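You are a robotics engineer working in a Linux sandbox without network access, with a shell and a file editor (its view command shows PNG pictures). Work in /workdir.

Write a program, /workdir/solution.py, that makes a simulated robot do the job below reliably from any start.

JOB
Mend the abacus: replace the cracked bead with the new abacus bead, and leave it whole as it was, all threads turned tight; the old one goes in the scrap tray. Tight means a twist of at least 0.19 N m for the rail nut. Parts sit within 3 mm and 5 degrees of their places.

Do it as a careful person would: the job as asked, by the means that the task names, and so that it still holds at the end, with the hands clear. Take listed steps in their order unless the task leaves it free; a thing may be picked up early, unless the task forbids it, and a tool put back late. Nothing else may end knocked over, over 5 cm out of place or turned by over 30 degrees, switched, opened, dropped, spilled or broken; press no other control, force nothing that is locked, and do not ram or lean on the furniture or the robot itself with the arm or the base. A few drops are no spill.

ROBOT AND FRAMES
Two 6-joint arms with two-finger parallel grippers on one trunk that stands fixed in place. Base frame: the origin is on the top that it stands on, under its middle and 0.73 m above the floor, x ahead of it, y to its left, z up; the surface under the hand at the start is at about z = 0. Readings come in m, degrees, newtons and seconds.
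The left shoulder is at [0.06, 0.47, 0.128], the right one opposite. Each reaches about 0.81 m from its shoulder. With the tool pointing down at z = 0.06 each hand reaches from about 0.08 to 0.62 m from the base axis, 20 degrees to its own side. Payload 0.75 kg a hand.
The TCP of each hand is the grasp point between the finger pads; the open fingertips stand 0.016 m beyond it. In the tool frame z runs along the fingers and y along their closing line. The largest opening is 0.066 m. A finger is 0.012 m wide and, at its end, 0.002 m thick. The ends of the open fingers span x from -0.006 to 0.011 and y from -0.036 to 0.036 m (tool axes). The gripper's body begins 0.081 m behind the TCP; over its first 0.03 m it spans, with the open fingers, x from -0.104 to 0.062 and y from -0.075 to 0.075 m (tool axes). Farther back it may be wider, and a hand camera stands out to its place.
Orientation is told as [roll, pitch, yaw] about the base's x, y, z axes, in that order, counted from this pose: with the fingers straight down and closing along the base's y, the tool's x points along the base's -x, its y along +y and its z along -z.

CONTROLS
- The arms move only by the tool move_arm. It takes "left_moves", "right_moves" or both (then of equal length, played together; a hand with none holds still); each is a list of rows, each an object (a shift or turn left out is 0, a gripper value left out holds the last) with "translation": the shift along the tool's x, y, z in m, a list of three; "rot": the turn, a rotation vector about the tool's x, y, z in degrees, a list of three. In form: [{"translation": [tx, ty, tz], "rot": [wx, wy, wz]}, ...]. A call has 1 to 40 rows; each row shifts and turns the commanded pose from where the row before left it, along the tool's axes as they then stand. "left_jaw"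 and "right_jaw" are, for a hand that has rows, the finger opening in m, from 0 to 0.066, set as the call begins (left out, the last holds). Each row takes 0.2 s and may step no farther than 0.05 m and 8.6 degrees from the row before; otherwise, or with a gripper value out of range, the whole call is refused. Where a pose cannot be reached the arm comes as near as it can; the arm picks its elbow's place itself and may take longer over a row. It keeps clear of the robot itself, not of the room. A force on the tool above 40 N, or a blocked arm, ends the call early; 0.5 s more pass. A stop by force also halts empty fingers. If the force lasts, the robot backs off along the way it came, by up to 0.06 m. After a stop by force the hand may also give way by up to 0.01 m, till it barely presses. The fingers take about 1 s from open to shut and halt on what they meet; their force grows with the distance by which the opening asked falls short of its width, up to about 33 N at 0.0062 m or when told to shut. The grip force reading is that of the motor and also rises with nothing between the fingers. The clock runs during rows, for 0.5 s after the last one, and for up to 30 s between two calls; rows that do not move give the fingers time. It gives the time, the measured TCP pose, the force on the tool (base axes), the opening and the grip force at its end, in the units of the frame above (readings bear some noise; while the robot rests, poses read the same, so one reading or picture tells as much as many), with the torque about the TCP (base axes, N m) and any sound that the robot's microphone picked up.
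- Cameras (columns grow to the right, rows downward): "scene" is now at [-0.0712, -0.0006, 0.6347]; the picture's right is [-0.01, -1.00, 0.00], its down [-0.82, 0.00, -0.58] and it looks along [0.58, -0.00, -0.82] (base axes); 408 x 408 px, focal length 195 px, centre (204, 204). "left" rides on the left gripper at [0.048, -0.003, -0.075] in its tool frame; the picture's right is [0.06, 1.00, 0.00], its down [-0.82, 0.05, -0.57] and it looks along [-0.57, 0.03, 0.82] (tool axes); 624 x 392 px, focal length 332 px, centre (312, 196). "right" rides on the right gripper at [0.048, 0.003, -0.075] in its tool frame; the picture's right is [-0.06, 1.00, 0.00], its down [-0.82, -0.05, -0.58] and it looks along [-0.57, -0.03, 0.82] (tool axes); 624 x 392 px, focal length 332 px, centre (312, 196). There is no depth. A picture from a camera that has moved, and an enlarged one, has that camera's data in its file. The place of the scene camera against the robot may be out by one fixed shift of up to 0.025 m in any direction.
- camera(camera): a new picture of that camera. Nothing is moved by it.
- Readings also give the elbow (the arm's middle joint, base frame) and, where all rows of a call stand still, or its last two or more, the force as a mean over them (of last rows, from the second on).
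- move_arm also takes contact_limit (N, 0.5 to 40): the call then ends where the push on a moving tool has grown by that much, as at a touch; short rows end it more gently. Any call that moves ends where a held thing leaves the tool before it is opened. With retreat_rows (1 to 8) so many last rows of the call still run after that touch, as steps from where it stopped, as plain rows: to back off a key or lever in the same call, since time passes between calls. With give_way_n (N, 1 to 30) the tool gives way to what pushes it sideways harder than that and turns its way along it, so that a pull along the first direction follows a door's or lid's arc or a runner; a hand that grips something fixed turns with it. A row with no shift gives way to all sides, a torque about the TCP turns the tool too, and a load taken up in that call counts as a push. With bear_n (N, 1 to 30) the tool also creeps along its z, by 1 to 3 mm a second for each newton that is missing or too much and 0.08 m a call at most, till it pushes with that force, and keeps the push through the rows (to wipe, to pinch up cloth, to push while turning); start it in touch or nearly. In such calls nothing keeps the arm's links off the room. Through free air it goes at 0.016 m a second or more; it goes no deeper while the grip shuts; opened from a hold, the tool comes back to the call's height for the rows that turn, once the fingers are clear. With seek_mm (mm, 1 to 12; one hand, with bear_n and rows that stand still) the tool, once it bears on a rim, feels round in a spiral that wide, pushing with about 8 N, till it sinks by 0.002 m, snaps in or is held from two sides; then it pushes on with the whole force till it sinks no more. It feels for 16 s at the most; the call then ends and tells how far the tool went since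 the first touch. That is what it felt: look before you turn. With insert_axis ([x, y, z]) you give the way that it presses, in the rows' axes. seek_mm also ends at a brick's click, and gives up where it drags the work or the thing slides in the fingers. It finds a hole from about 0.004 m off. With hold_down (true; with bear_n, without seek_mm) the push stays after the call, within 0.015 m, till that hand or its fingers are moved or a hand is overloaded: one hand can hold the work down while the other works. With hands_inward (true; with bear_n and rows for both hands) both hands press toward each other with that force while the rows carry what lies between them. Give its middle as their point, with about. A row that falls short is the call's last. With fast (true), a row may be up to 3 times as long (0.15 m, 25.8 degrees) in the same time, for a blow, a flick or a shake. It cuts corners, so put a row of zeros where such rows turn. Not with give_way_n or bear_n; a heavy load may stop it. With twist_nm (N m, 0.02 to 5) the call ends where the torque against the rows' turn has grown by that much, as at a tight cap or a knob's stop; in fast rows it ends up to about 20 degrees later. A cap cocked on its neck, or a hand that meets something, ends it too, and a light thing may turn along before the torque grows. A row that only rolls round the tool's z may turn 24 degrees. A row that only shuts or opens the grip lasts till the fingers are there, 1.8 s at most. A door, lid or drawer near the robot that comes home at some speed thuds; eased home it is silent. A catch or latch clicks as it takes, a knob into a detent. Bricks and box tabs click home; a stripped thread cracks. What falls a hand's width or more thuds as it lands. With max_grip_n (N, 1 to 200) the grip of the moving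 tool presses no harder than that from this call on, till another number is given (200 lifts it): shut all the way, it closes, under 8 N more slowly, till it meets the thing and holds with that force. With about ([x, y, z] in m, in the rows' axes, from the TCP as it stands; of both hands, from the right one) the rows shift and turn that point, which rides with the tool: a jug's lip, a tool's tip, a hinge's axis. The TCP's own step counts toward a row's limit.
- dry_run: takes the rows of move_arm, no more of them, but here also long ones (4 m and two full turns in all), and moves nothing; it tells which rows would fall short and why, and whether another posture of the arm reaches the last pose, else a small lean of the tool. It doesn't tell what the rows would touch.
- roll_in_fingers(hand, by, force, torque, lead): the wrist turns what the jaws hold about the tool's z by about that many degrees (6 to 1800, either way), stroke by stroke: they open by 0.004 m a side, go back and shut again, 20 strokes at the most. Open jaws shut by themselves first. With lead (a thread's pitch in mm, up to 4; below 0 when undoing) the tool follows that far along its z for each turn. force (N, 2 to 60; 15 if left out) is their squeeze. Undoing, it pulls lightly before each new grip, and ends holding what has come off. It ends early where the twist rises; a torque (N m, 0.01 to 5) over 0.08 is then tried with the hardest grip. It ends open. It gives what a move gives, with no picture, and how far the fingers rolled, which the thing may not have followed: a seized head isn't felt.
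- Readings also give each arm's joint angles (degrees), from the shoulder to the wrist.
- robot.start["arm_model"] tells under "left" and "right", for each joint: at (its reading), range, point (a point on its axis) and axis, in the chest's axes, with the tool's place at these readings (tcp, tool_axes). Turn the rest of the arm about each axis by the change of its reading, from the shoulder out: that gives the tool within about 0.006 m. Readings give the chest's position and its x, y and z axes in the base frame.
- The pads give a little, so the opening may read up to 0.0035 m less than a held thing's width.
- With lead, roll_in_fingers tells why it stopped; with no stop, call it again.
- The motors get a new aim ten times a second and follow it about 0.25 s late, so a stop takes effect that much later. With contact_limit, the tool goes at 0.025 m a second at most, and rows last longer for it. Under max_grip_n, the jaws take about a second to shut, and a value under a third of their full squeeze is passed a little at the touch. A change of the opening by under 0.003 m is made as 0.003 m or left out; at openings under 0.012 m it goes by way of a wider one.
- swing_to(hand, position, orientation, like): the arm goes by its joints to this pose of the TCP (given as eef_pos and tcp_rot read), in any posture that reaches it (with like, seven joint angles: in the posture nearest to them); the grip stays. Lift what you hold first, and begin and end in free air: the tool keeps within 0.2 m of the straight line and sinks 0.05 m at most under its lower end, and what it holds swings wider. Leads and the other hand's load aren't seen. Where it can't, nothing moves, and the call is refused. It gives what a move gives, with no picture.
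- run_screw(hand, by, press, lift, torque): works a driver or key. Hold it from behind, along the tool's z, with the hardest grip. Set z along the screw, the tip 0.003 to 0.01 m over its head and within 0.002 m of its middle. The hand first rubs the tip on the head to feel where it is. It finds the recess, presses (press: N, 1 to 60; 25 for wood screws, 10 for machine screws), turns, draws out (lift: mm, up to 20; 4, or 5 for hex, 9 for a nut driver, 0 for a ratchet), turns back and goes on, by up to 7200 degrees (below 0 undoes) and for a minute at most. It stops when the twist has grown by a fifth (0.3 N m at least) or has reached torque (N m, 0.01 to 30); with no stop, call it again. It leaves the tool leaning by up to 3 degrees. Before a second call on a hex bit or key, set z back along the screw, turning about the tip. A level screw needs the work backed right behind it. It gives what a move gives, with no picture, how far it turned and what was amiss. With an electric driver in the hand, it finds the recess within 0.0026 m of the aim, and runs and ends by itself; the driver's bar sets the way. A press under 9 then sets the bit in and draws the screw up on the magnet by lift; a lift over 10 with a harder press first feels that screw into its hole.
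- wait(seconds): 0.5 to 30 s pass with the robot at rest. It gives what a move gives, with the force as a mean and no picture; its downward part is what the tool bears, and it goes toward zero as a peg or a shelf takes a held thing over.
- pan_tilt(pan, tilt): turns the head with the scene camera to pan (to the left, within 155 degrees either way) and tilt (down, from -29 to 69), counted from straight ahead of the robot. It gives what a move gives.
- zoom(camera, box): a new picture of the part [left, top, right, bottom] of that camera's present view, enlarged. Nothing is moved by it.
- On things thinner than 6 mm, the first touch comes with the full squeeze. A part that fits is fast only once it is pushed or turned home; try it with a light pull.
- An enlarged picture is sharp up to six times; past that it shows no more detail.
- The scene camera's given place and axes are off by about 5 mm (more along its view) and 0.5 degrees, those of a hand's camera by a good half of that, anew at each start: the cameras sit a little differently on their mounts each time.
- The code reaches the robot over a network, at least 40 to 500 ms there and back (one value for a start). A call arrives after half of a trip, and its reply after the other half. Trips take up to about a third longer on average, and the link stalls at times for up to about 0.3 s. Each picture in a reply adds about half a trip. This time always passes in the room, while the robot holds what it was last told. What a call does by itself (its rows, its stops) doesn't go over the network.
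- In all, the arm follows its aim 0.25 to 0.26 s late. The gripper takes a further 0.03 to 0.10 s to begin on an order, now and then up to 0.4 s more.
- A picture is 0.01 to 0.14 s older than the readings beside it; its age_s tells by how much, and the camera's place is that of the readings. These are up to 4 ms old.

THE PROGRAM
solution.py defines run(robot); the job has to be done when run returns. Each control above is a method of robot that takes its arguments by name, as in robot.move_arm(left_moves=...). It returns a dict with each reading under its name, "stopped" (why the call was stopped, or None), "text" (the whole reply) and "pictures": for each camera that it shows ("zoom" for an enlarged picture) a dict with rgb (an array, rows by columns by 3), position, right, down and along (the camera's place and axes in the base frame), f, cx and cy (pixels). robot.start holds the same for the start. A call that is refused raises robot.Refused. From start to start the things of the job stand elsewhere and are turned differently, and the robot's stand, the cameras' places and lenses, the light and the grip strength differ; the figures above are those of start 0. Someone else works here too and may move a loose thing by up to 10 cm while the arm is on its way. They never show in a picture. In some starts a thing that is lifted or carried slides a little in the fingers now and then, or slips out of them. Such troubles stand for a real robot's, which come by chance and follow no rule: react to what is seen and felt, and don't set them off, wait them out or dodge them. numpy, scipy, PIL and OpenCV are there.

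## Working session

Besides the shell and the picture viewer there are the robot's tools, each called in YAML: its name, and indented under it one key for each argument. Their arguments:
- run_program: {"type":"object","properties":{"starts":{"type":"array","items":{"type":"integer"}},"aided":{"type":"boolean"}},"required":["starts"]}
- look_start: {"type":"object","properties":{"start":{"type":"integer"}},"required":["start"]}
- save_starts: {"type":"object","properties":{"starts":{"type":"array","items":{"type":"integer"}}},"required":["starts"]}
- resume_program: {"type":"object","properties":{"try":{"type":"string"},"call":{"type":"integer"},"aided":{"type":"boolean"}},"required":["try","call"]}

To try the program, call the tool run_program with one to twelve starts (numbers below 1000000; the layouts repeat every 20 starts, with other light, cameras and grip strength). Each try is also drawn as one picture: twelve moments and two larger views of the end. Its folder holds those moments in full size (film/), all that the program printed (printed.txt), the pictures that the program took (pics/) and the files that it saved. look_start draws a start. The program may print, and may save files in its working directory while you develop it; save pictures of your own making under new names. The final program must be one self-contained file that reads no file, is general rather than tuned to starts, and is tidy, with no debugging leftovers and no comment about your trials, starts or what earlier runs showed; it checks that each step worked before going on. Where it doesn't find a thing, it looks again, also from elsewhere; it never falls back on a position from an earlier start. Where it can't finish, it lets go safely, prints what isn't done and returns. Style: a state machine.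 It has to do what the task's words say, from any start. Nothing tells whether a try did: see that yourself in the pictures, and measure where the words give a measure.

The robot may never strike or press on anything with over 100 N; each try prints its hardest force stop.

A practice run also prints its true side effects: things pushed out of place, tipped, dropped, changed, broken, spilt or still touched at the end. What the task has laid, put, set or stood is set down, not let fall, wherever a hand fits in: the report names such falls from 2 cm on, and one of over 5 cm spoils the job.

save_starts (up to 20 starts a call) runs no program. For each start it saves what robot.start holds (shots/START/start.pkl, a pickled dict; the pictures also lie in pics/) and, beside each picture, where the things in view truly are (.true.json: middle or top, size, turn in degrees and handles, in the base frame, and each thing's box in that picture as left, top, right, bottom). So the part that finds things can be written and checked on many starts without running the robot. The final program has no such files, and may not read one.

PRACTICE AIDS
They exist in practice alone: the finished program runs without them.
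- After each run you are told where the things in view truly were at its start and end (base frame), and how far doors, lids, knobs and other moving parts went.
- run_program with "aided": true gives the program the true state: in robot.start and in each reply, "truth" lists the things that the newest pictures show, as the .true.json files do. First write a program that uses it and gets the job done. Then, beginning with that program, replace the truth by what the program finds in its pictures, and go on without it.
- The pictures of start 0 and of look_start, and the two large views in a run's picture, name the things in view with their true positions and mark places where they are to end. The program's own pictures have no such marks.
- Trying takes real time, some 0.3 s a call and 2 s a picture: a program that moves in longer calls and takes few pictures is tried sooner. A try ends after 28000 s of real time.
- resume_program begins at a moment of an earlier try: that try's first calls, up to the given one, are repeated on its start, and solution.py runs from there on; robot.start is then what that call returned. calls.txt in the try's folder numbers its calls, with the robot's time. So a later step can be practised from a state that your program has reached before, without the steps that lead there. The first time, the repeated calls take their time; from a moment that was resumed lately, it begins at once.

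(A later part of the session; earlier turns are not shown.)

```bash
cd /workdir
cat > solution.py <<'E'
import numpy as np, time, pickle
from scipy.spatial.transform import Rotation as Rot
R0=np.diag([-1.,1,-1])
LOG=[]
def run(robot):
    def call(name,**k):
        t=time.time(); r=getattr(robot,name)(**k); dt=time.time()-t
        LOG.append((name,k,{a:b for a,b in r.items() if a!='pictures'},{c:{a:b for a,b in p.items() if a!='rgb'} for c,p in r['pictures'].items()}))
        print(len(LOG),name,k,'real %.1f'%dt,r.get('time_s'),r.get('stopped'))
        return r
    print('t0',time.time())
    B=[t['centre'] for t in robot.start['truth'] if t['name']=='abacus beam'][0]
    X,Y=B[:2]
    def sw(h,p,o):
        try:
            r=call('swing_to',hand=h,position=p,orientation=o)
            print('   ',r[h+'_eef_pos'],r[h+'_tcp_rot'],r[h+'_joint angles'])
            call('camera',camera=h)
        except robot.Refused as e: print('refused',p,o,e)
    sw('right',[0.2,-0.3,0.28],[0,0,0])
    sw('left',[X,Y+0.096,0.28],[0,0,0])
    sw('left',[X,Y+0.096,0.225],[0,0,0])
    sw('left',[X,Y+0.096,0.225],[0,0,-90])
    sw('left',[X,Y,0.225],[0,0,-90])
    call('zoom',camera='scene',box=[100,60,260,220])
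    sw('left',[X,Y,0.225],[0,0,0])
    sw('left',[X,Y,0.225],[0,0,90])
    call('zoom',camera='scene',box=[100,60,260,220])
    sw('left',[X,Y-0.096,0.215],[0,0,-90])
    sw('left',[X-0.12,Y,0.225],[0,0,0])
    sw('left',[X-0.12,Y,0.12],[0,0,0])
    sw('left',[0.2,0.35,0.3],[0,0,0])
    sw('right',[X,Y-0.096,0.215],[0,0,0])
    sw('right',[X,Y-0.096,0.215],[0,0,90])
    sw('right',[X-0.12,Y-0.096,0.215],[0,0,0])
    pickle.dump((B,LOG),open('log.pkl','wb'))
    print('t1',time.time())
E
```

```text
(no output)
```

run_program:
  starts: [0,4,3]
  aided: true

```text
start 0: the program ran to its end; ended at 22 s after 27 calls; force stops 0; side effects: none; picture: runs/004_start0/film.png
truly, at the start (base frame, m): abacus bead middle [0.338, 0.168, 0.033], turned -90.0 degrees; abacus bead middle [0.338, 0.134, 0.033], turned -90.0 degrees; abacus bead middle [0.338, 0.1, 0.033], turned -90.0 degrees; abacus bead middle [0.338, 0.066, 0.033], turned -90.0 degrees; abacus bead middle [0.338, 0.032, 0.033], turned -90.0 degrees; abacus beam middle [0.338, 0.1, 0.059], turned -90.0 degrees; abacus bead middle [0.338, 0.168, 0.074], turned -90.0 degrees; abacus bead middle [0.338, 0.168, 0.091], turned -90.0 degrees; abacus bead middle [0.338, 0.168, 0.108], turned -90.0 degrees; abacus bead middle [0.338, 0.168, 0.125], turned -90.0 degrees; abacus bead middle [0.338, 0.134, 0.074], turned -90.0 degrees; abacus bead middle [0.338, 0.134, 0.091], turned -90.0 degrees; abacus bead middle [0.338, 0.134, 0.108], turned -90.0 degrees; abacus bead middle [0.338, 0.134, 0.125], turned -90.0 degrees; abacus bead middle [0.338, 0.1, 0.074], turned -90.0 degrees; abacus bead middle [0.196, -0.002, 0.009], turned 164.0 degrees
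truly, at the end (base frame, m): abacus bead middle [0.338, 0.168, 0.033], turned -90.0 degrees; abacus bead middle [0.338, 0.134, 0.033], turned -90.0 degrees; abacus bead middle [0.338, 0.1, 0.033], turned -90.0 degrees; abacus bead middle [0.338, 0.066, 0.033], turned -90.0 degrees; abacus bead middle [0.338, 0.032, 0.033], turned -90.0 degrees; abacus beam middle [0.338, 0.1, 0.059], turned -90.0 degrees; abacus bead middle [0.338, 0.168, 0.074], turned -90.0 degrees; abacus bead middle [0.338, 0.168, 0.091], turned -90.0 degrees; abacus bead middle [0.338, 0.168, 0.108], turned -90.0 degrees; abacus bead middle [0.338, 0.168, 0.125], turned -90.0 degrees; abacus bead middle [0.338, 0.134, 0.074], turned -90.0 degrees; abacus bead middle [0.338, 0.134, 0.091], turned -90.0 degrees; abacus bead middle [0.338, 0.134, 0.108], turned -90.0 degrees; abacus bead middle [0.338, 0.134, 0.125], turned -90.0 degrees; abacus bead middle [0.338, 0.1, 0.074], turned -90.0 degrees; abacus bead middle [0.196, -0.002, 0.009], turned 164.0 degrees
 camera {'camera': 'left'} real 1.2 None None
7 swing_to {'hand': 'left', 'position': [0.338, 0.196, 0.225], 'orientation': [0, 0, -90]} real 3.8 6.9 None
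    [0.3379, 0.1953, 0.2144] [-1.2, 1.3, -89.7] [44.7, 7.3, 0.0, 83.5, -0.1, 91.0, -45.1]
8 camera {'camera': 'left'} real 1.6 None None
9 swing_to {'hand': 'left', 'position': [0.338, 0.1, 0.225], 'orientation': [0, 0, -90]} real 2.6 8.5 None
    [0.3373, 0.1022, 0.2156] [-0.9, 1.2, -90.2] [53.0, 22.0, 0.0, 62.1, -0.1, 97.5, -37.3]
10 camera {'camera': 'left'} real 1.2 None None
11 zoom {'camera': 'scene', 'box': [100, 60, 260, 220]} real 1.1 None None
12 swing_to {'hand': 'left', 'position': [0.338, 0.1, 0.225], 'orientation': [0, 0, 0]} real 3.9 10.9 None
    [0.337, 0.1014, 0.216] [1.0, 1.0, -0.3] [53.0, 22.1, 0.0, 61.9, 0.2, 97.5, 52.7]
13 camera {'camera': 'left'} real 1.3 None None
14 swing_to {'hand': 'left', 'position': [0.338, 0.1, 0.225], 'orientation': [0, 0, 90]} real 4.4 13.2 None
    [0.3378, 0.1009, 0.2159] [0.8, -1.0, 89.9] [53.0, 22.1, 0.0, 61.8, 0.1, 97.4, 142.9]
15 camera {'camera': 'left'} real 1.8 None None
16 zoom {'camera': 'scene', 'box': [100, 60, 260, 220]} real 1.0 None None
refused [0.338, 0.0040000000000000036, 0.215] [0, 0, -90] it found no way there; nothing moved
17 swing_to {'hand': 'left', 'position': [0.21800000000000003, 0.1, 0.225], 'orientation': [0, 0, 0]} real 3.2 15.6 None
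    [0.22, 0.0988, 0.2132] [1.6, 0.9, 0.5] [66.6, 10.0, 0.0, 80.1, 0.2, 91.8, 67.0]
18 camera {'camera': 'left'} real 1.1 None None
19 swing_to {'hand': 'left', 'position': [0.21800000000000003, 0.1, 0.12], 'orientation': [0, 0, 0]} real 2.5 17.1 None
    [0.2191, 0.1011, 0.1179] [0.5, 0.4, 0.4] [66.6, 11.6, 0.0, 96.3, 0.2, 72.7, 66.9]
20 camera {'camera': 'left'} real 1.1 None None
21 swing_to {'hand': 'left', 'position': [0.2, 0.35, 0.3], 'orientation': [0, 0, 0]} real 3.7 19.0 None
    [0.201, 0.3472, 0.2978] [0.2, 0.6, 0.0] [40.8, -30.3, 0.0, 104.7, 0.3, 106.2, 40.8]
22 camera {'camera': 'left'} real 1.9 None None
refused [0.338, 0.0040000000000000036, 0.215] [0, 0, 0] it found no way there; nothing moved
refused [0.338, 0.0040000000000000036, 0.215] [0, 0, 90] it found no way there; nothing moved
23 swing_to {'hand': 'right', 'position': [0.21800000000000003, 0.0040000000000000036, 0.215], 'orientation': [0, 0, 0]} real 4.6 21.5 None
    [0.2188, 0.0013, 0.2059] [-1.5, 0.6, 0.1] [71.3, 31.4, 0.0, 48.5, 0.1, 101.7, 71.2]
24 camera {'camera': 'right'} real 1.3 None None
t1 1798270180.195998

start 4: the program ran to its end; ended at 24 s after 27 calls; force stops 0; side effects: none; picture: runs/004_start4/film.png
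truly, at the start (base frame, m): abacus bead middle [0.288, 0.068, 0.033], turned -90.0 degrees; abacus bead middle [0.288, 0.034, 0.033], turned -90.0 degrees; abacus beam middle [0.288, 0.0, 0.059], turned -90.0 degrees; abacus bead middle [0.288, 0.068, 0.074], turned -90.0 degrees; abacus bead middle [0.288, 0.068, 0.091], turned -90.0 degrees; abacus bead middle [0.288, 0.068, 0.108], turned -90.0 degrees; abacus bead middle [0.288, 0.068, 0.125], turned -90.0 degrees; abacus bead middle [0.288, 0.034, 0.074], turned -90.0 degrees; abacus bead middle [0.288, 0.034, 0.091], turned -90.0 degrees; abacus bead middle [0.288, 0.034, 0.108], turned -90.0 degrees; abacus bead middle [0.288, 0.034, 0.125], turned -90.0 degrees; abacus bead middle [0.288, 0.0, 0.074], turned -90.0 degrees; abacus bead middle [0.13, -0.023, 0.009], turned -77.0 degrees; abacus bead middle [0.288, 0.0, 0.108], turned -90.0 degrees; abacus bead middle [0.288, 0.0, 0.125], turned -90.0 degrees; abacus bead middle [0.288, -0.034, 0.074], turned -90.0 degrees
truly, at the end (base frame, m): abacus bead middle [0.288, 0.0, 0.033], turned -90.0 degrees; abacus bead middle [0.288, -0.034, 0.033], turned -90.0 degrees; abacus bead middle [0.288, -0.068, 0.033], turned -90.0 degrees; abacus beam middle [0.288, 0.0, 0.059], turned -90.0 degrees; abacus bead middle [0.288, 0.068, 0.074], turned -90.0 degrees; abacus bead middle [0.288, 0.068, 0.091], turned -90.0 degrees; abacus bead middle [0.288, 0.068, 0.108], turned -90.0 degrees; abacus bead middle [0.288, 0.068, 0.125], turned -90.0 degrees; abacus bead middle [0.288, 0.034, 0.074], turned -90.0 degrees; abacus bead middle [0.288, 0.034, 0.091], turned -90.0 degrees; abacus bead middle [0.288, 0.034, 0.108], turned -90.0 degrees; abacus bead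 middle [0.288, 0.034, 0.125], turned -90.0 degrees; abacus bead middle [0.288, 0.0, 0.074], turned -90.0 degrees; abacus bead middle [0.13, -0.023, 0.009], turned -77.0 degrees; abacus bead middle [0.288, 0.0, 0.108], turned -90.0 degrees; abacus bead middle [0.288, 0.0, 0.125], turned -90.0 degrees
[58.7, 17.6, 0.0, 69.5, 0.2, 94.8, 58.7]
6 camera {'camera': 'left'} real 1.2 None None
7 swing_to {'hand': 'left', 'position': [0.288, 0.096, 0.225], 'orientation': [0, 0, -90]} real 3.8 6.8 None
    [0.2887, 0.0948, 0.2113] [-0.9, 1.7, -89.6] [58.7, 17.4, 0.0, 69.9, -0.1, 94.7, -30.9]
8 camera {'camera': 'left'} real 1.6 None None
9 swing_to {'hand': 'left', 'position': [0.288, 0.0, 0.225], 'orientation': [0, 0, -90]} real 3.7 8.8 None
    [0.289, 0.0013, 0.2157] [-0.6, 1.5, -90.1] [64.0, 42.7, 0.0, 26.4, -0.2, 112.6, -26.2]
10 camera {'camera': 'left'} real 1.2 None None
11 zoom {'camera': 'scene', 'box': [100, 60, 260, 220]} real 1.2 None None
12 swing_to {'hand': 'left', 'position': [0.288, 0.0, 0.225], 'orientation': [0, 0, 0]} real 4.4 11.4 None
    [0.2886, 0.0002, 0.2151] [1.3, 0.8, -0.5] [64.0, 42.8, 0.0, 26.4, 0.2, 112.4, 63.5]
13 camera {'camera': 'left'} real 1.6 None None
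14 swing_to {'hand': 'left', 'position': [0.288, 0.0, 0.225], 'orientation': [0, 0, 90]} real 4.2 13.7 None
    [0.2896, -0.0014, 0.212] [0.6, -1.3, 89.7] [64.0, 43.0, 0.0, 26.6, 0.0, 111.8, 153.7]
15 camera {'camera': 'left'} real 1.6 None None
16 zoom {'camera': 'scene', 'box': [100, 60, 260, 220]} real 1.0 None None
refused [0.288, -0.096, 0.215] [0, 0, -90] it found no way there; nothing moved
refused [0.16799999999999998, 0.0, 0.225] [0, 0, 0] it found no way there; nothing moved
refused [0.16799999999999998, 0.0, 0.12] [0, 0, 0] it found no way there; nothing moved
17 swing_to {'hand': 'left', 'position': [0.2, 0.35, 0.3], 'orientation': [0, 0, 0]} real 4.8 17.3 None
    [0.2002, 0.3481, 0.2979] [0.5, 0.7, 0.3] [40.8, -30.4, 0.0, 104.8, 0.2, 106.4, 41.1]
18 camera {'camera': 'left'} real 1.2 None None
19 swing_to {'hand': 'right', 'position': [0.288, -0.096, 0.215], 'orientation': [0, 0, 0]} real 3.8 19.2 None
    [0.2871, -0.1002, 0.2068] [-1.3, 0.8, -0.1] [58.4, 15.9, 0.0, 73.0, 0.1, 92.7, 58.4]
20 camera {'camera': 'right'} real 1.9 None None
21 swing_to {'hand': 'right', 'position': [0.288, -0.096, 0.215], 'orientation': [0, 0, 90]} real 4.5 21.6 None
    [0.2873, -0.0994, 0.2062] [0.9, 1.4, 89.4] [58.4, 16.2, 0.0, 72.6, 0.1, 92.9, -31.0]
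22 camera {'camera': 'right'} real 1.3 None None
23 swing_to {'hand': 'right', 'position': [0.16799999999999998, -0.096, 0.215], 'orientation': [0, 0, 0]} real 4.8 24.1 None
    [0.1703, -0.0946, 0.2045] [-1.6, 0.5, 0.3] [73.6, 7.3, 0.0, 85.3, 0.1, 89.1, 73.2]
24 camera {'camera': 'right'} real 1.3 None None
t1 1798270186.3466897

start 3: the program ran to its end; ended at 21 s after 25 calls; force stops 0; side effects: none; picture: runs/004_start3/film.png
truly, at the start (base frame, m): abacus beam middle [0.188, 0.15, 0.059], turned -90.0 degrees; abacus bead middle [0.264, 0.007, 0.009], turned 92.0 degrees; abacus rail middle [0.188, 0.15, 0.156], turned -90.0 degrees; rail nut middle [0.188, 0.246, 0.17], turned -90.0 degrees; rail nut middle [0.188, 0.054, 0.17], turned -90.0 degrees; soroban scrap top [0.255, -0.092, 0.004], turned 166.0 degrees; leaflet middle [0.51, 0.445, 0.133], turned -84.0 degrees; abacus frame middle [0.188, 0.15, 0.091], turned -90.0 degrees; polish tin middle [0.538, -0.37, 0.013], turned -90.0 degrees
truly, at the end (base frame, m): abacus bead middle [0.188, 0.218, 0.033], turned -90.0 degrees; abacus bead middle [0.188, 0.184, 0.033], turned -90.0 degrees; abacus bead middle [0.188, 0.15, 0.033], turned -90.0 degrees; abacus bead middle [0.188, 0.116, 0.033], turned -90.0 degrees; abacus bead middle [0.188, 0.082, 0.033], turned -90.0 degrees; abacus beam middle [0.188, 0.15, 0.059], turned -90.0 degrees; abacus bead middle [0.188, 0.218, 0.074], turned -90.0 degrees; abacus bead middle [0.188, 0.218, 0.091], turned -90.0 degrees; abacus bead middle [0.188, 0.218, 0.108], turned -90.0 degrees; abacus bead middle [0.188, 0.218, 0.125], turned -90.0 degrees; abacus bead middle [0.188, 0.184, 0.074], turned -90.0 degrees;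 abacus bead middle [0.188, 0.184, 0.091], turned -90.0 degrees; abacus bead middle [0.188, 0.184, 0.108], turned -90.0 degrees; abacus bead middle [0.188, 0.184, 0.125], turned -90.0 degrees; abacus bead middle [0.188, 0.15, 0.074], turned -90.0 degrees; abacus bead middle [0.264, 0.007, 0.009], turned 92.0 degrees
 'orientation': [0, 0, 0]} real 3.3 3.6 None
    [0.19, 0.2451, 0.2767] [0.7, 0.6, -0.1] [59.8, -17.6, 0.0, 99.1, 0.3, 99.4, 59.7]
4 camera {'camera': 'left'} real 1.2 None None
5 swing_to {'hand': 'left', 'position': [0.188, 0.246, 0.225], 'orientation': [0, 0, 0]} real 2.0 5.0 None
    [0.1893, 0.2452, 0.2216] [0.7, 0.6, 0.0] [60.0, -18.3, 0.0, 110.2, 0.2, 89.0, 59.9]
6 camera {'camera': 'left'} real 1.2 None None
7 swing_to {'hand': 'left', 'position': [0.188, 0.246, 0.225], 'orientation': [0, 0, -90]} real 4.0 7.3 None
    [0.1887, 0.246, 0.2207] [-0.3, 0.9, -89.4] [60.3, -18.4, 0.0, 110.5, -0.2, 88.8, -29.2]
8 camera {'camera': 'left'} real 1.5 None None
9 swing_to {'hand': 'left', 'position': [0.188, 0.15, 0.225], 'orientation': [0, 0, -90]} real 2.6 9.1 None
    [0.1882, 0.155, 0.2177] [-0.5, 1.3, -90.0] [67.8, -2.7, 0.0, 95.2, 0.0, 88.9, -22.2]
10 camera {'camera': 'left'} real 1.2 None None
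11 zoom {'camera': 'scene', 'box': [100, 60, 260, 220]} real 1.2 None None
12 swing_to {'hand': 'left', 'position': [0.188, 0.15, 0.225], 'orientation': [0, 0, 0]} real 4.2 11.6 None
    [0.188, 0.1526, 0.2177] [1.2, 0.5, -0.2] [68.0, -2.3, 0.0, 94.8, 0.1, 88.9, 67.7]
13 camera {'camera': 'left'} real 2.1 None None
14 swing_to {'hand': 'left', 'position': [0.188, 0.15, 0.225], 'orientation': [0, 0, 90]} real 4.1 13.9 None
    [0.188, 0.1522, 0.2179] [0.5, -1.2, 89.7] [68.0, -2.3, 0.0, 94.8, 0.1, 88.8, 157.7]
15 camera {'camera': 'left'} real 1.2 None None
16 zoom {'camera': 'scene', 'box': [100, 60, 260, 220]} real 1.0 None None
17 swing_to {'hand': 'left', 'position': [0.188, 0.05399999999999999, 0.215], 'orientation': [0, 0, -90]} real 5.7 17.5 None
    [0.189, 0.0575, 0.2066] [-0.4, 1.4, -89.4] [72.6, 15.5, 0.0, 73.5, 0.0, 92.4, -16.8]
18 camera {'camera': 'left'} real 1.6 None None
refused [0.068, 0.15, 0.225] [0, 0, 0] it found no way there; nothing moved
refused [0.068, 0.15, 0.12] [0, 0, 0] it found no way there; nothing moved
19 swing_to {'hand': 'left', 'position': [0.2, 0.35, 0.3], 'orientation': [0, 0, 0]} real 3.8 19.9 None
    [0.2016, 0.3486, 0.2985] [0.1, 0.3, -0.6] [40.5, -30.5, 0.0, 104.7, 0.1, 106.1, 39.8]
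20 camera {'camera': 'left'} real 1.5 None None
refused [0.188, 0.05399999999999999, 0.215] [0, 0, 0] it found no way there; nothing moved
refused [0.188, 0.05399999999999999, 0.215] [0, 0, 90] it found no way there; nothing moved
refused [0.068, 0.05399999999999999, 0.215] [0, 0, 0] it found no way there; nothing moved
t1 1798270176.146006
```

```bash
cd /workdir; ls runs; cat runs/004*/printed.txt | cut -c1-200; grep -h -e '^t[01]' -e refused runs/00[456]*/printed.txt
```

```text
002_start0
003_start0
004_start0
004_start3
004_start4
t0 1798270124.3393207
1 swing_to {'hand': 'right', 'position': [0.2, -0.3, 0.28], 'orientation': [0, 0, 0]} real 4.3 2.1 None
    [0.1999, -0.298, 0.2773] [-0.7, 0.6, 0.3] [50.9, -24.6, 0.0, 104.7, 0.1, 100.8, 50.5]
2 camera {'camera': 'right'} real 1.5 None None
3 swing_to {'hand': 'left', 'position': [0.338, 0.196, 0.28], 'orientation': [0, 0, 0]} real 1.9 3.3 None
    [0.3364, 0.1962, 0.272] [0.7, 0.8, 0.0] [44.7, 7.4, 0.0, 72.3, 0.1, 101.4, 44.7]
4 camera {'camera': 'left'} real 1.1 None None
5 swing_to {'hand': 'left', 'position': [0.338, 0.196, 0.225], 'orientation': [0, 0, 0]} real 2.1 4.7 None
    [0.3385, 0.1939, 0.2152] [1.1, 1.2, -0.1] [44.7, 7.5, 0.0, 83.1, 0.1, 91.1, 44.5]
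6 camera {'camera': 'left'} real 1.2 None None
7 swing_to {'hand': 'left', 'position': [0.338, 0.196, 0.225], 'orientation': [0, 0, -90]} real 3.8 6.9 None
    [0.3379, 0.1953, 0.2144] [-1.2, 1.3, -89.7] [44.7, 7.3, 0.0, 83.5, -0.1, 91.0, -45.1]
8 camera {'camera': 'left'} real 1.6 None None
9 swing_to {'hand': 'left', 'position': [0.338, 0.1, 0.225], 'orientation': [0, 0, -90]} real 2.6 8.5 None
    [0.3373, 0.1022, 0.2156] [-0.9, 1.2, -90.2] [53.0, 22.0, 0.0, 62.1, -0.1, 97.5, -37.3]
10 camera {'camera': 'left'} real 1.2 None None
11 zoom {'camera': 'scene', 'box': [100, 60, 260, 220]} real 1.1 None None
12 swing_to {'hand': 'left', 'position': [0.338, 0.1, 0.225], 'orientation': [0, 0, 0]} real 3.9 10.9 None
    [0.337, 0.1014, 0.216] [1.0, 1.0, -0.3] [53.0, 22.1, 0.0, 61.9, 0.2, 97.5, 52.7]
13 camera {'camera': 'left'} real 1.3 None None
14 swing_to {'hand': 'left', 'position': [0.338, 0.1, 0.225], 'orientation': [0, 0, 90]} real 4.4 13.2 None
    [0.3378, 0.1009, 0.2159] [0.8, -1.0, 89.9] [53.0, 22.1, 0.0, 61.8, 0.1, 97.4, 142.9]
15 camera {'camera': 'left'} real 1.8 None None
16 zoom {'camera': 'scene', 'box': [100, 60, 260, 220]} real 1.0 None None
refused [0.338, 0.0040000000000000036, 0.215] [0, 0, -90] it found no way there; nothing moved
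17 swing_to {'hand': 'left', 'position': [0.21800000000000003, 0.1, 0.225], 'orientation': [0, 0, 0]} real 3.2 15.6 None
    [0.22, 0.0988, 0.2132] [1.6, 0.9, 0.5] [66.6, 10.0, 0.0, 80.1, 0.2, 91.8, 67.0]
18 camera {'camera': 'left'} real 1.1 None None
19 swing_to {'hand': 'left', 'position': [0.21800000000000003, 0.1, 0.12], 'orientation': [0, 0, 0]} real 2.5 17.1 None
    [0.2191, 0.1011, 0.1179] [0.5, 0.4, 0.4] [66.6, 11.6, 0.0, 96.3, 0.2, 72.7, 66.9]
20 camera {'camera': 'left'} real 1.1 None None
21 swing_to {'hand': 'left', 'position': [0.2, 0.35, 0.3], 'orientation': [0, 0, 0]} real 3.7 19.0 None
    [0.201, 0.3472, 0.2978] [0.2, 0.6, 0.0] [40.8, -30.3, 0.0, 104.7, 0.3, 106.2, 40.8]
22 camera {'camera': 'left'} real 1.9 None None
refused [0.338, 0.0040000000000000036, 0.215] [0, 0, 0] it found no way there; nothing moved
refused [0.338, 0.0040000000000000036, 0.215] [0, 0, 90] it found no way there; nothing moved
23 swing_to {'hand': 'right', 'position': [0.21800000000000003, 0.0040000000000000036, 0.215], 'orientation': [0, 0, 0]} real 4.6 21.5 None
    [0.2188, 0.0013, 0.2059] [-1.5, 0.6, 0.1] [71.3, 31.4, 0.0, 48.5, 0.1, 101.7, 71.2]
24 camera {'camera': 'right'} real 1.3 None None
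t1 1798270180.195998
t0 1798270124.6688116
1 swing_to {'hand': 'right', 'position': [0.2, -0.3, 0.28], 'orientation': [0, 0, 0]} real 3.8 1.8 None
    [0.202, -0.3001, 0.2765] [-0.6, 0.5, 0.1] [50.1, -24.7, 0.0, 104.9, 0.1, 100.6, 50.0]
2 camera {'camera': 'right'} real 1.5 None None
3 swing_to {'hand': 'left', 'position': [0.188, 0.246, 0.28], 'orientation': [0, 0, 0]} real 3.3 3.6 None
    [0.19, 0.2451, 0.2767] [0.7, 0.6, -0.1] [59.8, -17.6, 0.0, 99.1, 0.3, 99.4, 59.7]
4 camera {'camera': 'left'} real 1.2 None None
5 swing_to {'hand': 'left', 'position': [0.188, 0.246, 0.225], 'orientation': [0, 0, 0]} real 2.0 5.0 None
    [0.1893, 0.2452, 0.2216] [0.7, 0.6, 0.0] [60.0, -18.3, 0.0, 110.2, 0.2, 89.0, 59.9]
6 camera {'camera': 'left'} real 1.2 None None
7 swing_to {'hand': 'left', 'position': [0.188, 0.246, 0.225], 'orientation': [0, 0, -90]} real 4.0 7.3 None
    [0.1887, 0.246, 0.2207] [-0.3, 0.9, -89.4] [60.3, -18.4, 0.0, 110.5, -0.2, 88.8, -29.2]
8 camera {'camera': 'left'} real 1.5 None None
9 swing_to {'hand': 'left', 'position': [0.188, 0.15, 0.225], 'orientation': [0, 0, -90]} real 2.6 9.1 None
    [0.1882, 0.155, 0.2177] [-0.5, 1.3, -90.0] [67.8, -2.7, 0.0, 95.2, 0.0, 88.9, -22.2]
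10 camera {'camera': 'left'} real 1.2 None None
11 zoom {'camera': 'scene', 'box': [100, 60, 260, 220]} real 1.2 None None
12 swing_to {'hand': 'left', 'position': [0.188, 0.15, 0.225], 'orientation': [0, 0, 0]} real 4.2 11.6 None
    [0.188, 0.1526, 0.2177] [1.2, 0.5, -0.2] [68.0, -2.3, 0.0, 94.8, 0.1, 88.9, 67.7]
13 camera {'camera': 'left'} real 2.1 None None
14 swing_to {'hand': 'left', 'position': [0.188, 0.15, 0.225], 'orientation': [0, 0, 90]} real 4.1 13.9 None
    [0.188, 0.1522, 0.2179] [0.5, -1.2, 89.7] [68.0, -2.3, 0.0, 94.8, 0.1, 88.8, 157.7]
15 camera {'camera': 'left'} real 1.2 None None
16 zoom {'camera': 'scene', 'box': [100, 60, 260, 220]} real 1.0 None None
17 swing_to {'hand': 'left', 'position': [0.188, 0.05399999999999999, 0.215], 'orientation': [0, 0, -90]} real 5.7 17.5 None
    [0.189, 0.0575, 0.2066] [-0.4, 1.4, -89.4] [72.6, 15.5, 0.0, 73.5, 0.0, 92.4, -16.8]
18 camera {'camera': 'left'} real 1.6 None None
refused [0.068, 0.15, 0.225] [0, 0, 0] it found no way there; nothing moved
refused [0.068, 0.15, 0.12] [0, 0, 0] it found no way there; nothing moved
19 swing_to {'hand': 'left', 'position': [0.2, 0.35, 0.3], 'orientation': [0, 0, 0]} real 3.8 19.9 None
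    [0.2016, 0.3486, 0.2985] [0.1, 0.3, -0.6] [40.5, -30.5, 0.0, 104.7, 0.1, 106.1, 39.8]
20 camera {'camera': 'left'} real 1.5 None None
refused [0.188, 0.05399999999999999, 0.215] [0, 0, 0] it found no way there; nothing moved
refused [0.188, 0.05399999999999999, 0.215] [0, 0, 90] it found no way there; nothing moved
refused [0.068, 0.05399999999999999, 0.215] [0, 0, 0] it found no way there; nothing moved
t1 1798270176.146006
t0 1798270125.5926862
1 swing_to {'hand': 'right', 'position': [0.2, -0.3, 0.28], 'orientation': [0, 0, 0]} real 3.0 1.5 None
    [0.2003, -0.2972, 0.2775] [-0.3, 0.4, 0.3] [50.8, -24.7, 0.0, 104.8, 0.1, 100.4, 50.5]
2 camera {'camera': 'right'} real 1.4 None None
3 swing_to {'hand': 'left', 'position': [0.288, 0.096, 0.28], 'orientation': [0, 0, 0]} real 2.4 3.0 None
    [0.2892, 0.0922, 0.2666] [1.6, 1.1, 0.0] [58.7, 20.1, 0.0, 55.1, 0.2, 106.8, 58.7]
4 camera {'camera': 'left'} real 1.2 None None
5 swing_to {'hand': 'left', 'position': [0.288, 0.096, 0.225], 'orientation': [0, 0, 0]} real 2.2 4.4 None
    [0.2882, 0.0933, 0.211] [1.6, 1.2, 0.1] [58.7, 17.6, 0.0, 69.5, 0.2, 94.8, 58.7]
6 camera {'camera': 'left'} real 1.2 None None
7 swing_to {'hand': 'left', 'position': [0.288, 0.096, 0.225], 'orientation': [0, 0, -90]} real 3.8 6.8 None
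    [0.2887, 0.0948, 0.2113] [-0.9, 1.7, -89.6] [58.7, 17.4, 0.0, 69.9, -0.1, 94.7, -30.9]
8 camera {'camera': 'left'} real 1.6 None None
9 swing_to {'hand': 'left', 'position': [0.288, 0.0, 0.225], 'orientation': [0, 0, -90]} real 3.7 8.8 None
    [0.289, 0.0013, 0.2157] [-0.6, 1.5, -90.1] [64.0, 42.7, 0.0, 26.4, -0.2, 112.6, -26.2]
10 camera {'camera': 'left'} real 1.2 None None
11 zoom {'camera': 'scene', 'box': [100, 60, 260, 220]} real 1.2 None None
12 swing_to {'hand': 'left', 'position': [0.288, 0.0, 0.225], 'orientation': [0, 0, 0]} real 4.4 11.4 None
    [0.2886, 0.0002, 0.2151] [1.3, 0.8, -0.5] [64.0, 42.8, 0.0, 26.4, 0.2, 112.4, 63.5]
13 camera {'camera': 'left'} real 1.6 None None
14 swing_to {'hand': 'left', 'position': [0.288, 0.0, 0.225], 'orientation': [0, 0, 90]} real 4.2 13.7 None
    [0.2896, -0.0014, 0.212] [0.6, -1.3, 89.7] [64.0, 43.0, 0.0, 26.6, 0.0, 111.8, 153.7]
15 camera {'camera': 'left'} real 1.6 None None
16 zoom {'camera': 'scene', 'box': [100, 60, 260, 220]} real 1.0 None None
refused [0.288, -0.096, 0.215] [0, 0, -90] it found no way there; nothing moved
refused [0.16799999999999998, 0.0, 0.225] [0, 0, 0] it found no way there; nothing moved
refused [0.16799999999999998, 0.0, 0.12] [0, 0, 0] it found no way there; nothing moved
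17 swing_to {'hand': 'left', 'position': [0.2, 0.35, 0.3], 'orientation': [0, 0, 0]} real 4.8 17.3 None
    [0.2002, 0.3481, 0.2979] [0.5, 0.7, 0.3] [40.8, -30.4, 0.0, 104.8, 0.2, 106.4, 41.1]
18 camera {'camera': 'left'} real 1.2 None None
19 swing_to {'hand': 'right', 'position': [0.288, -0.096, 0.215], 'orientation': [0, 0, 0]} real 3.8 19.2 None
    [0.2871, -0.1002, 0.2068] [-1.3, 0.8, -0.1] [58.4, 15.9, 0.0, 73.0, 0.1, 92.7, 58.4]
20 camera {'camera': 'right'} real 1.9 None None
21 swing_to {'hand': 'right', 'position': [0.288, -0.096, 0.215], 'orientation': [0, 0, 90]} real 4.5 21.6 None
    [0.2873, -0.0994, 0.2062] [0.9, 1.4, 89.4] [58.4, 16.2, 0.0, 72.6, 0.1, 92.9, -31.0]
22 camera {'camera': 'right'} real 1.3 None None
23 swing_to {'hand': 'right', 'position': [0.16799999999999998, -0.096, 0.215], 'orientation': [0, 0, 0]} real 4.8 24.1 None
    [0.1703, -0.0946, 0.2045] [-1.6, 0.5, 0.3] [73.6, 7.3, 0.0, 85.3, 0.1, 89.1, 73.2]
24 camera {'camera': 'right'} real 1.3 None None
t1 1798270186.3466897
t0 1798270124.3393207
refused [0.338, 0.0040000000000000036, 0.215] [0, 0, -90] it found no way there; nothing moved
refused [0.338, 0.0040000000000000036, 0.215] [0, 0, 0] it found no way there; nothing moved
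refused [0.338, 0.0040000000000000036, 0.215] [0, 0, 90] it found no way there; nothing moved
t1 1798270180.195998
t0 1798270124.6688116
refused [0.068, 0.15, 0.225] [0, 0, 0] it found no way there; nothing moved
refused [0.068, 0.15, 0.12] [0, 0, 0] it found no way there; nothing moved
refused [0.188, 0.05399999999999999, 0.215] [0, 0, 0] it found no way there; nothing moved
refused [0.188, 0.05399999999999999, 0.215] [0, 0, 90] it found no way there; nothing moved
refused [0.068, 0.05399999999999999, 0.215] [0, 0, 0] it found no way there; nothing moved
t1 1798270176.146006
t0 1798270125.5926862
refused [0.288, -0.096, 0.215] [0, 0, -90] it found no way there; nothing moved
refused [0.16799999999999998, 0.0, 0.225] [0, 0, 0] it found no way there; nothing moved
refused [0.16799999999999998, 0.0, 0.12] [0, 0, 0] it found no way there; nothing moved
t1 1798270186.3466897
```

```bash
cd /workdir; cat > mont.py <<'E'
import sys,glob
from PIL import Image, ImageDraw
def mont(files,out,cols=3,scale=1.0):
    ims=[Image.open(f).convert('RGB') for f in files]
    w=int(max(i.width for i in ims)*scale); h=int(max(i.height for i in ims)*scale)
    W=Image.new('RGB',(w*cols,h*((len(ims)+cols-1)//cols)))
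    for k,(i,f) in enumerate(zip(ims,files)):
        i=i.resize((int(i.width*scale),int(i.height*scale)),Image.LANCZOS); ImageDraw.Draw(i).text((3,3),f.split('/')[-1][:-4],fill=(255,0,255))
        W.paste(i,((k%cols)*w,(k//cols)*h))
    W.save(out)
if __name__=='__main__':
    d=glob.glob('runs/'+sys.argv[1])[0]; cols=int(sys.argv[2]); sc=float(sys.argv[3])
    fs=[glob.glob(f'{d}/pics/{int(n):03d}_*.png')[0] for n in sys.argv[4:]]
    mont(fs,'tmp/a.png',cols,sc)
E
ls runs/004_start0/pics/*.png | xargs -n1 basename | tr '\n' ' '; python3 mont.py 004_start0 3 1 4 6 8 10 13 15 19 21 11 16 27 2
```

```text
000_left.png 000_right.png 000_scene.png 002_right.png 004_left.png 006_left.png 009_left.png 011_left.png 012_zoom.png 014_left.png 017_left.png 018_zoom.png 021_left.png 023_left.png 026_left.png 030_right.png Traceback (most recent call last):
  File "/workdir/mont.py", line 13, in <module>
    fs=[glob.glob(f'{d}/pics/{int(n):03d}_*.png')[0] for n in sys.argv[4:]]
        ~~~~~~~~~~~~~~~~~~~~~~~~~~~~~~~~~~~~~~~~~^^^
IndexError: list index out of range
```

View /workdir/tmp/a.png

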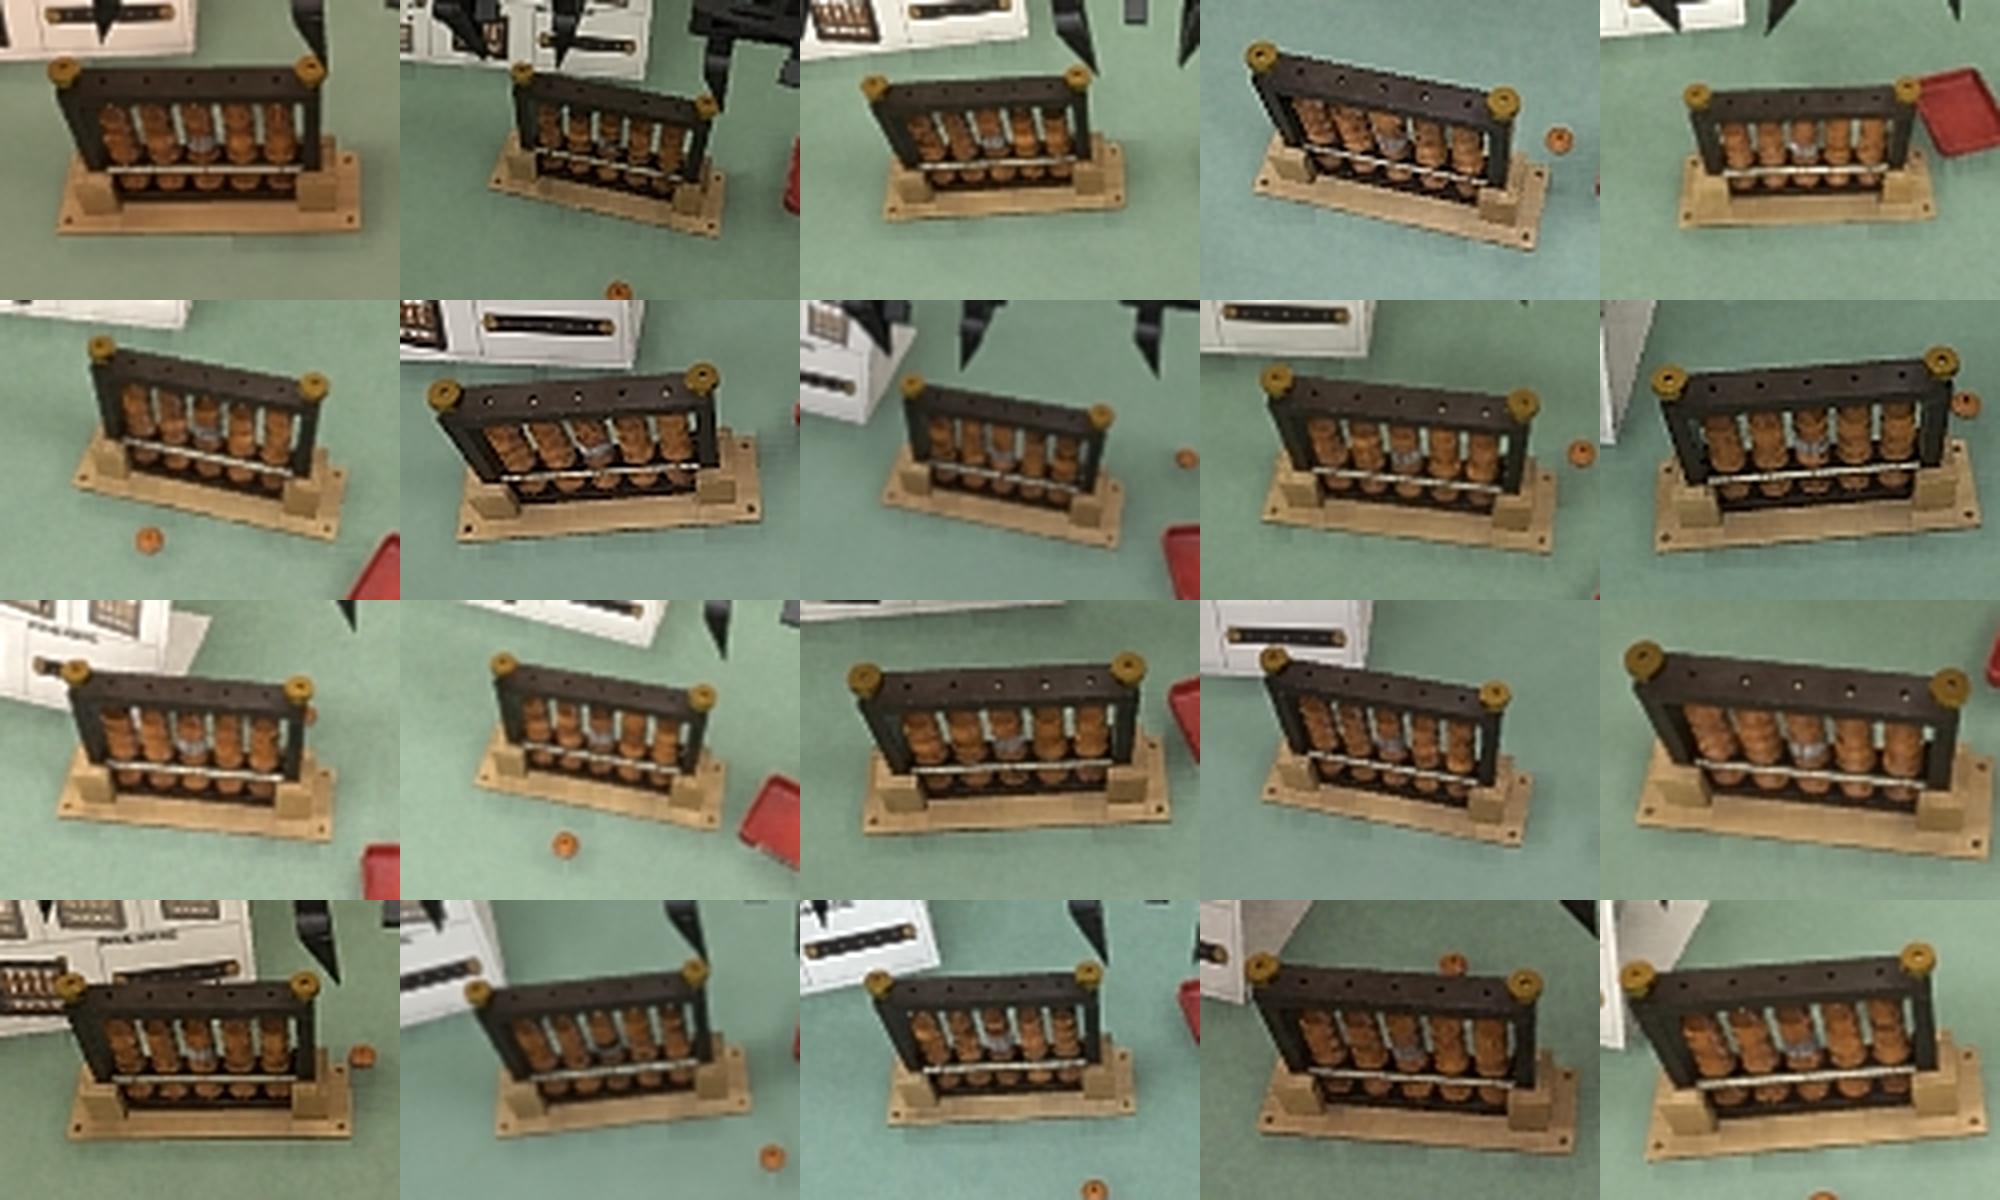

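```bash
cd /workdir; python3 mont.py 004_start0 3 1 4 6 9 11 14 17 21 23 30 12 18 26
```

```text
(no output)
```

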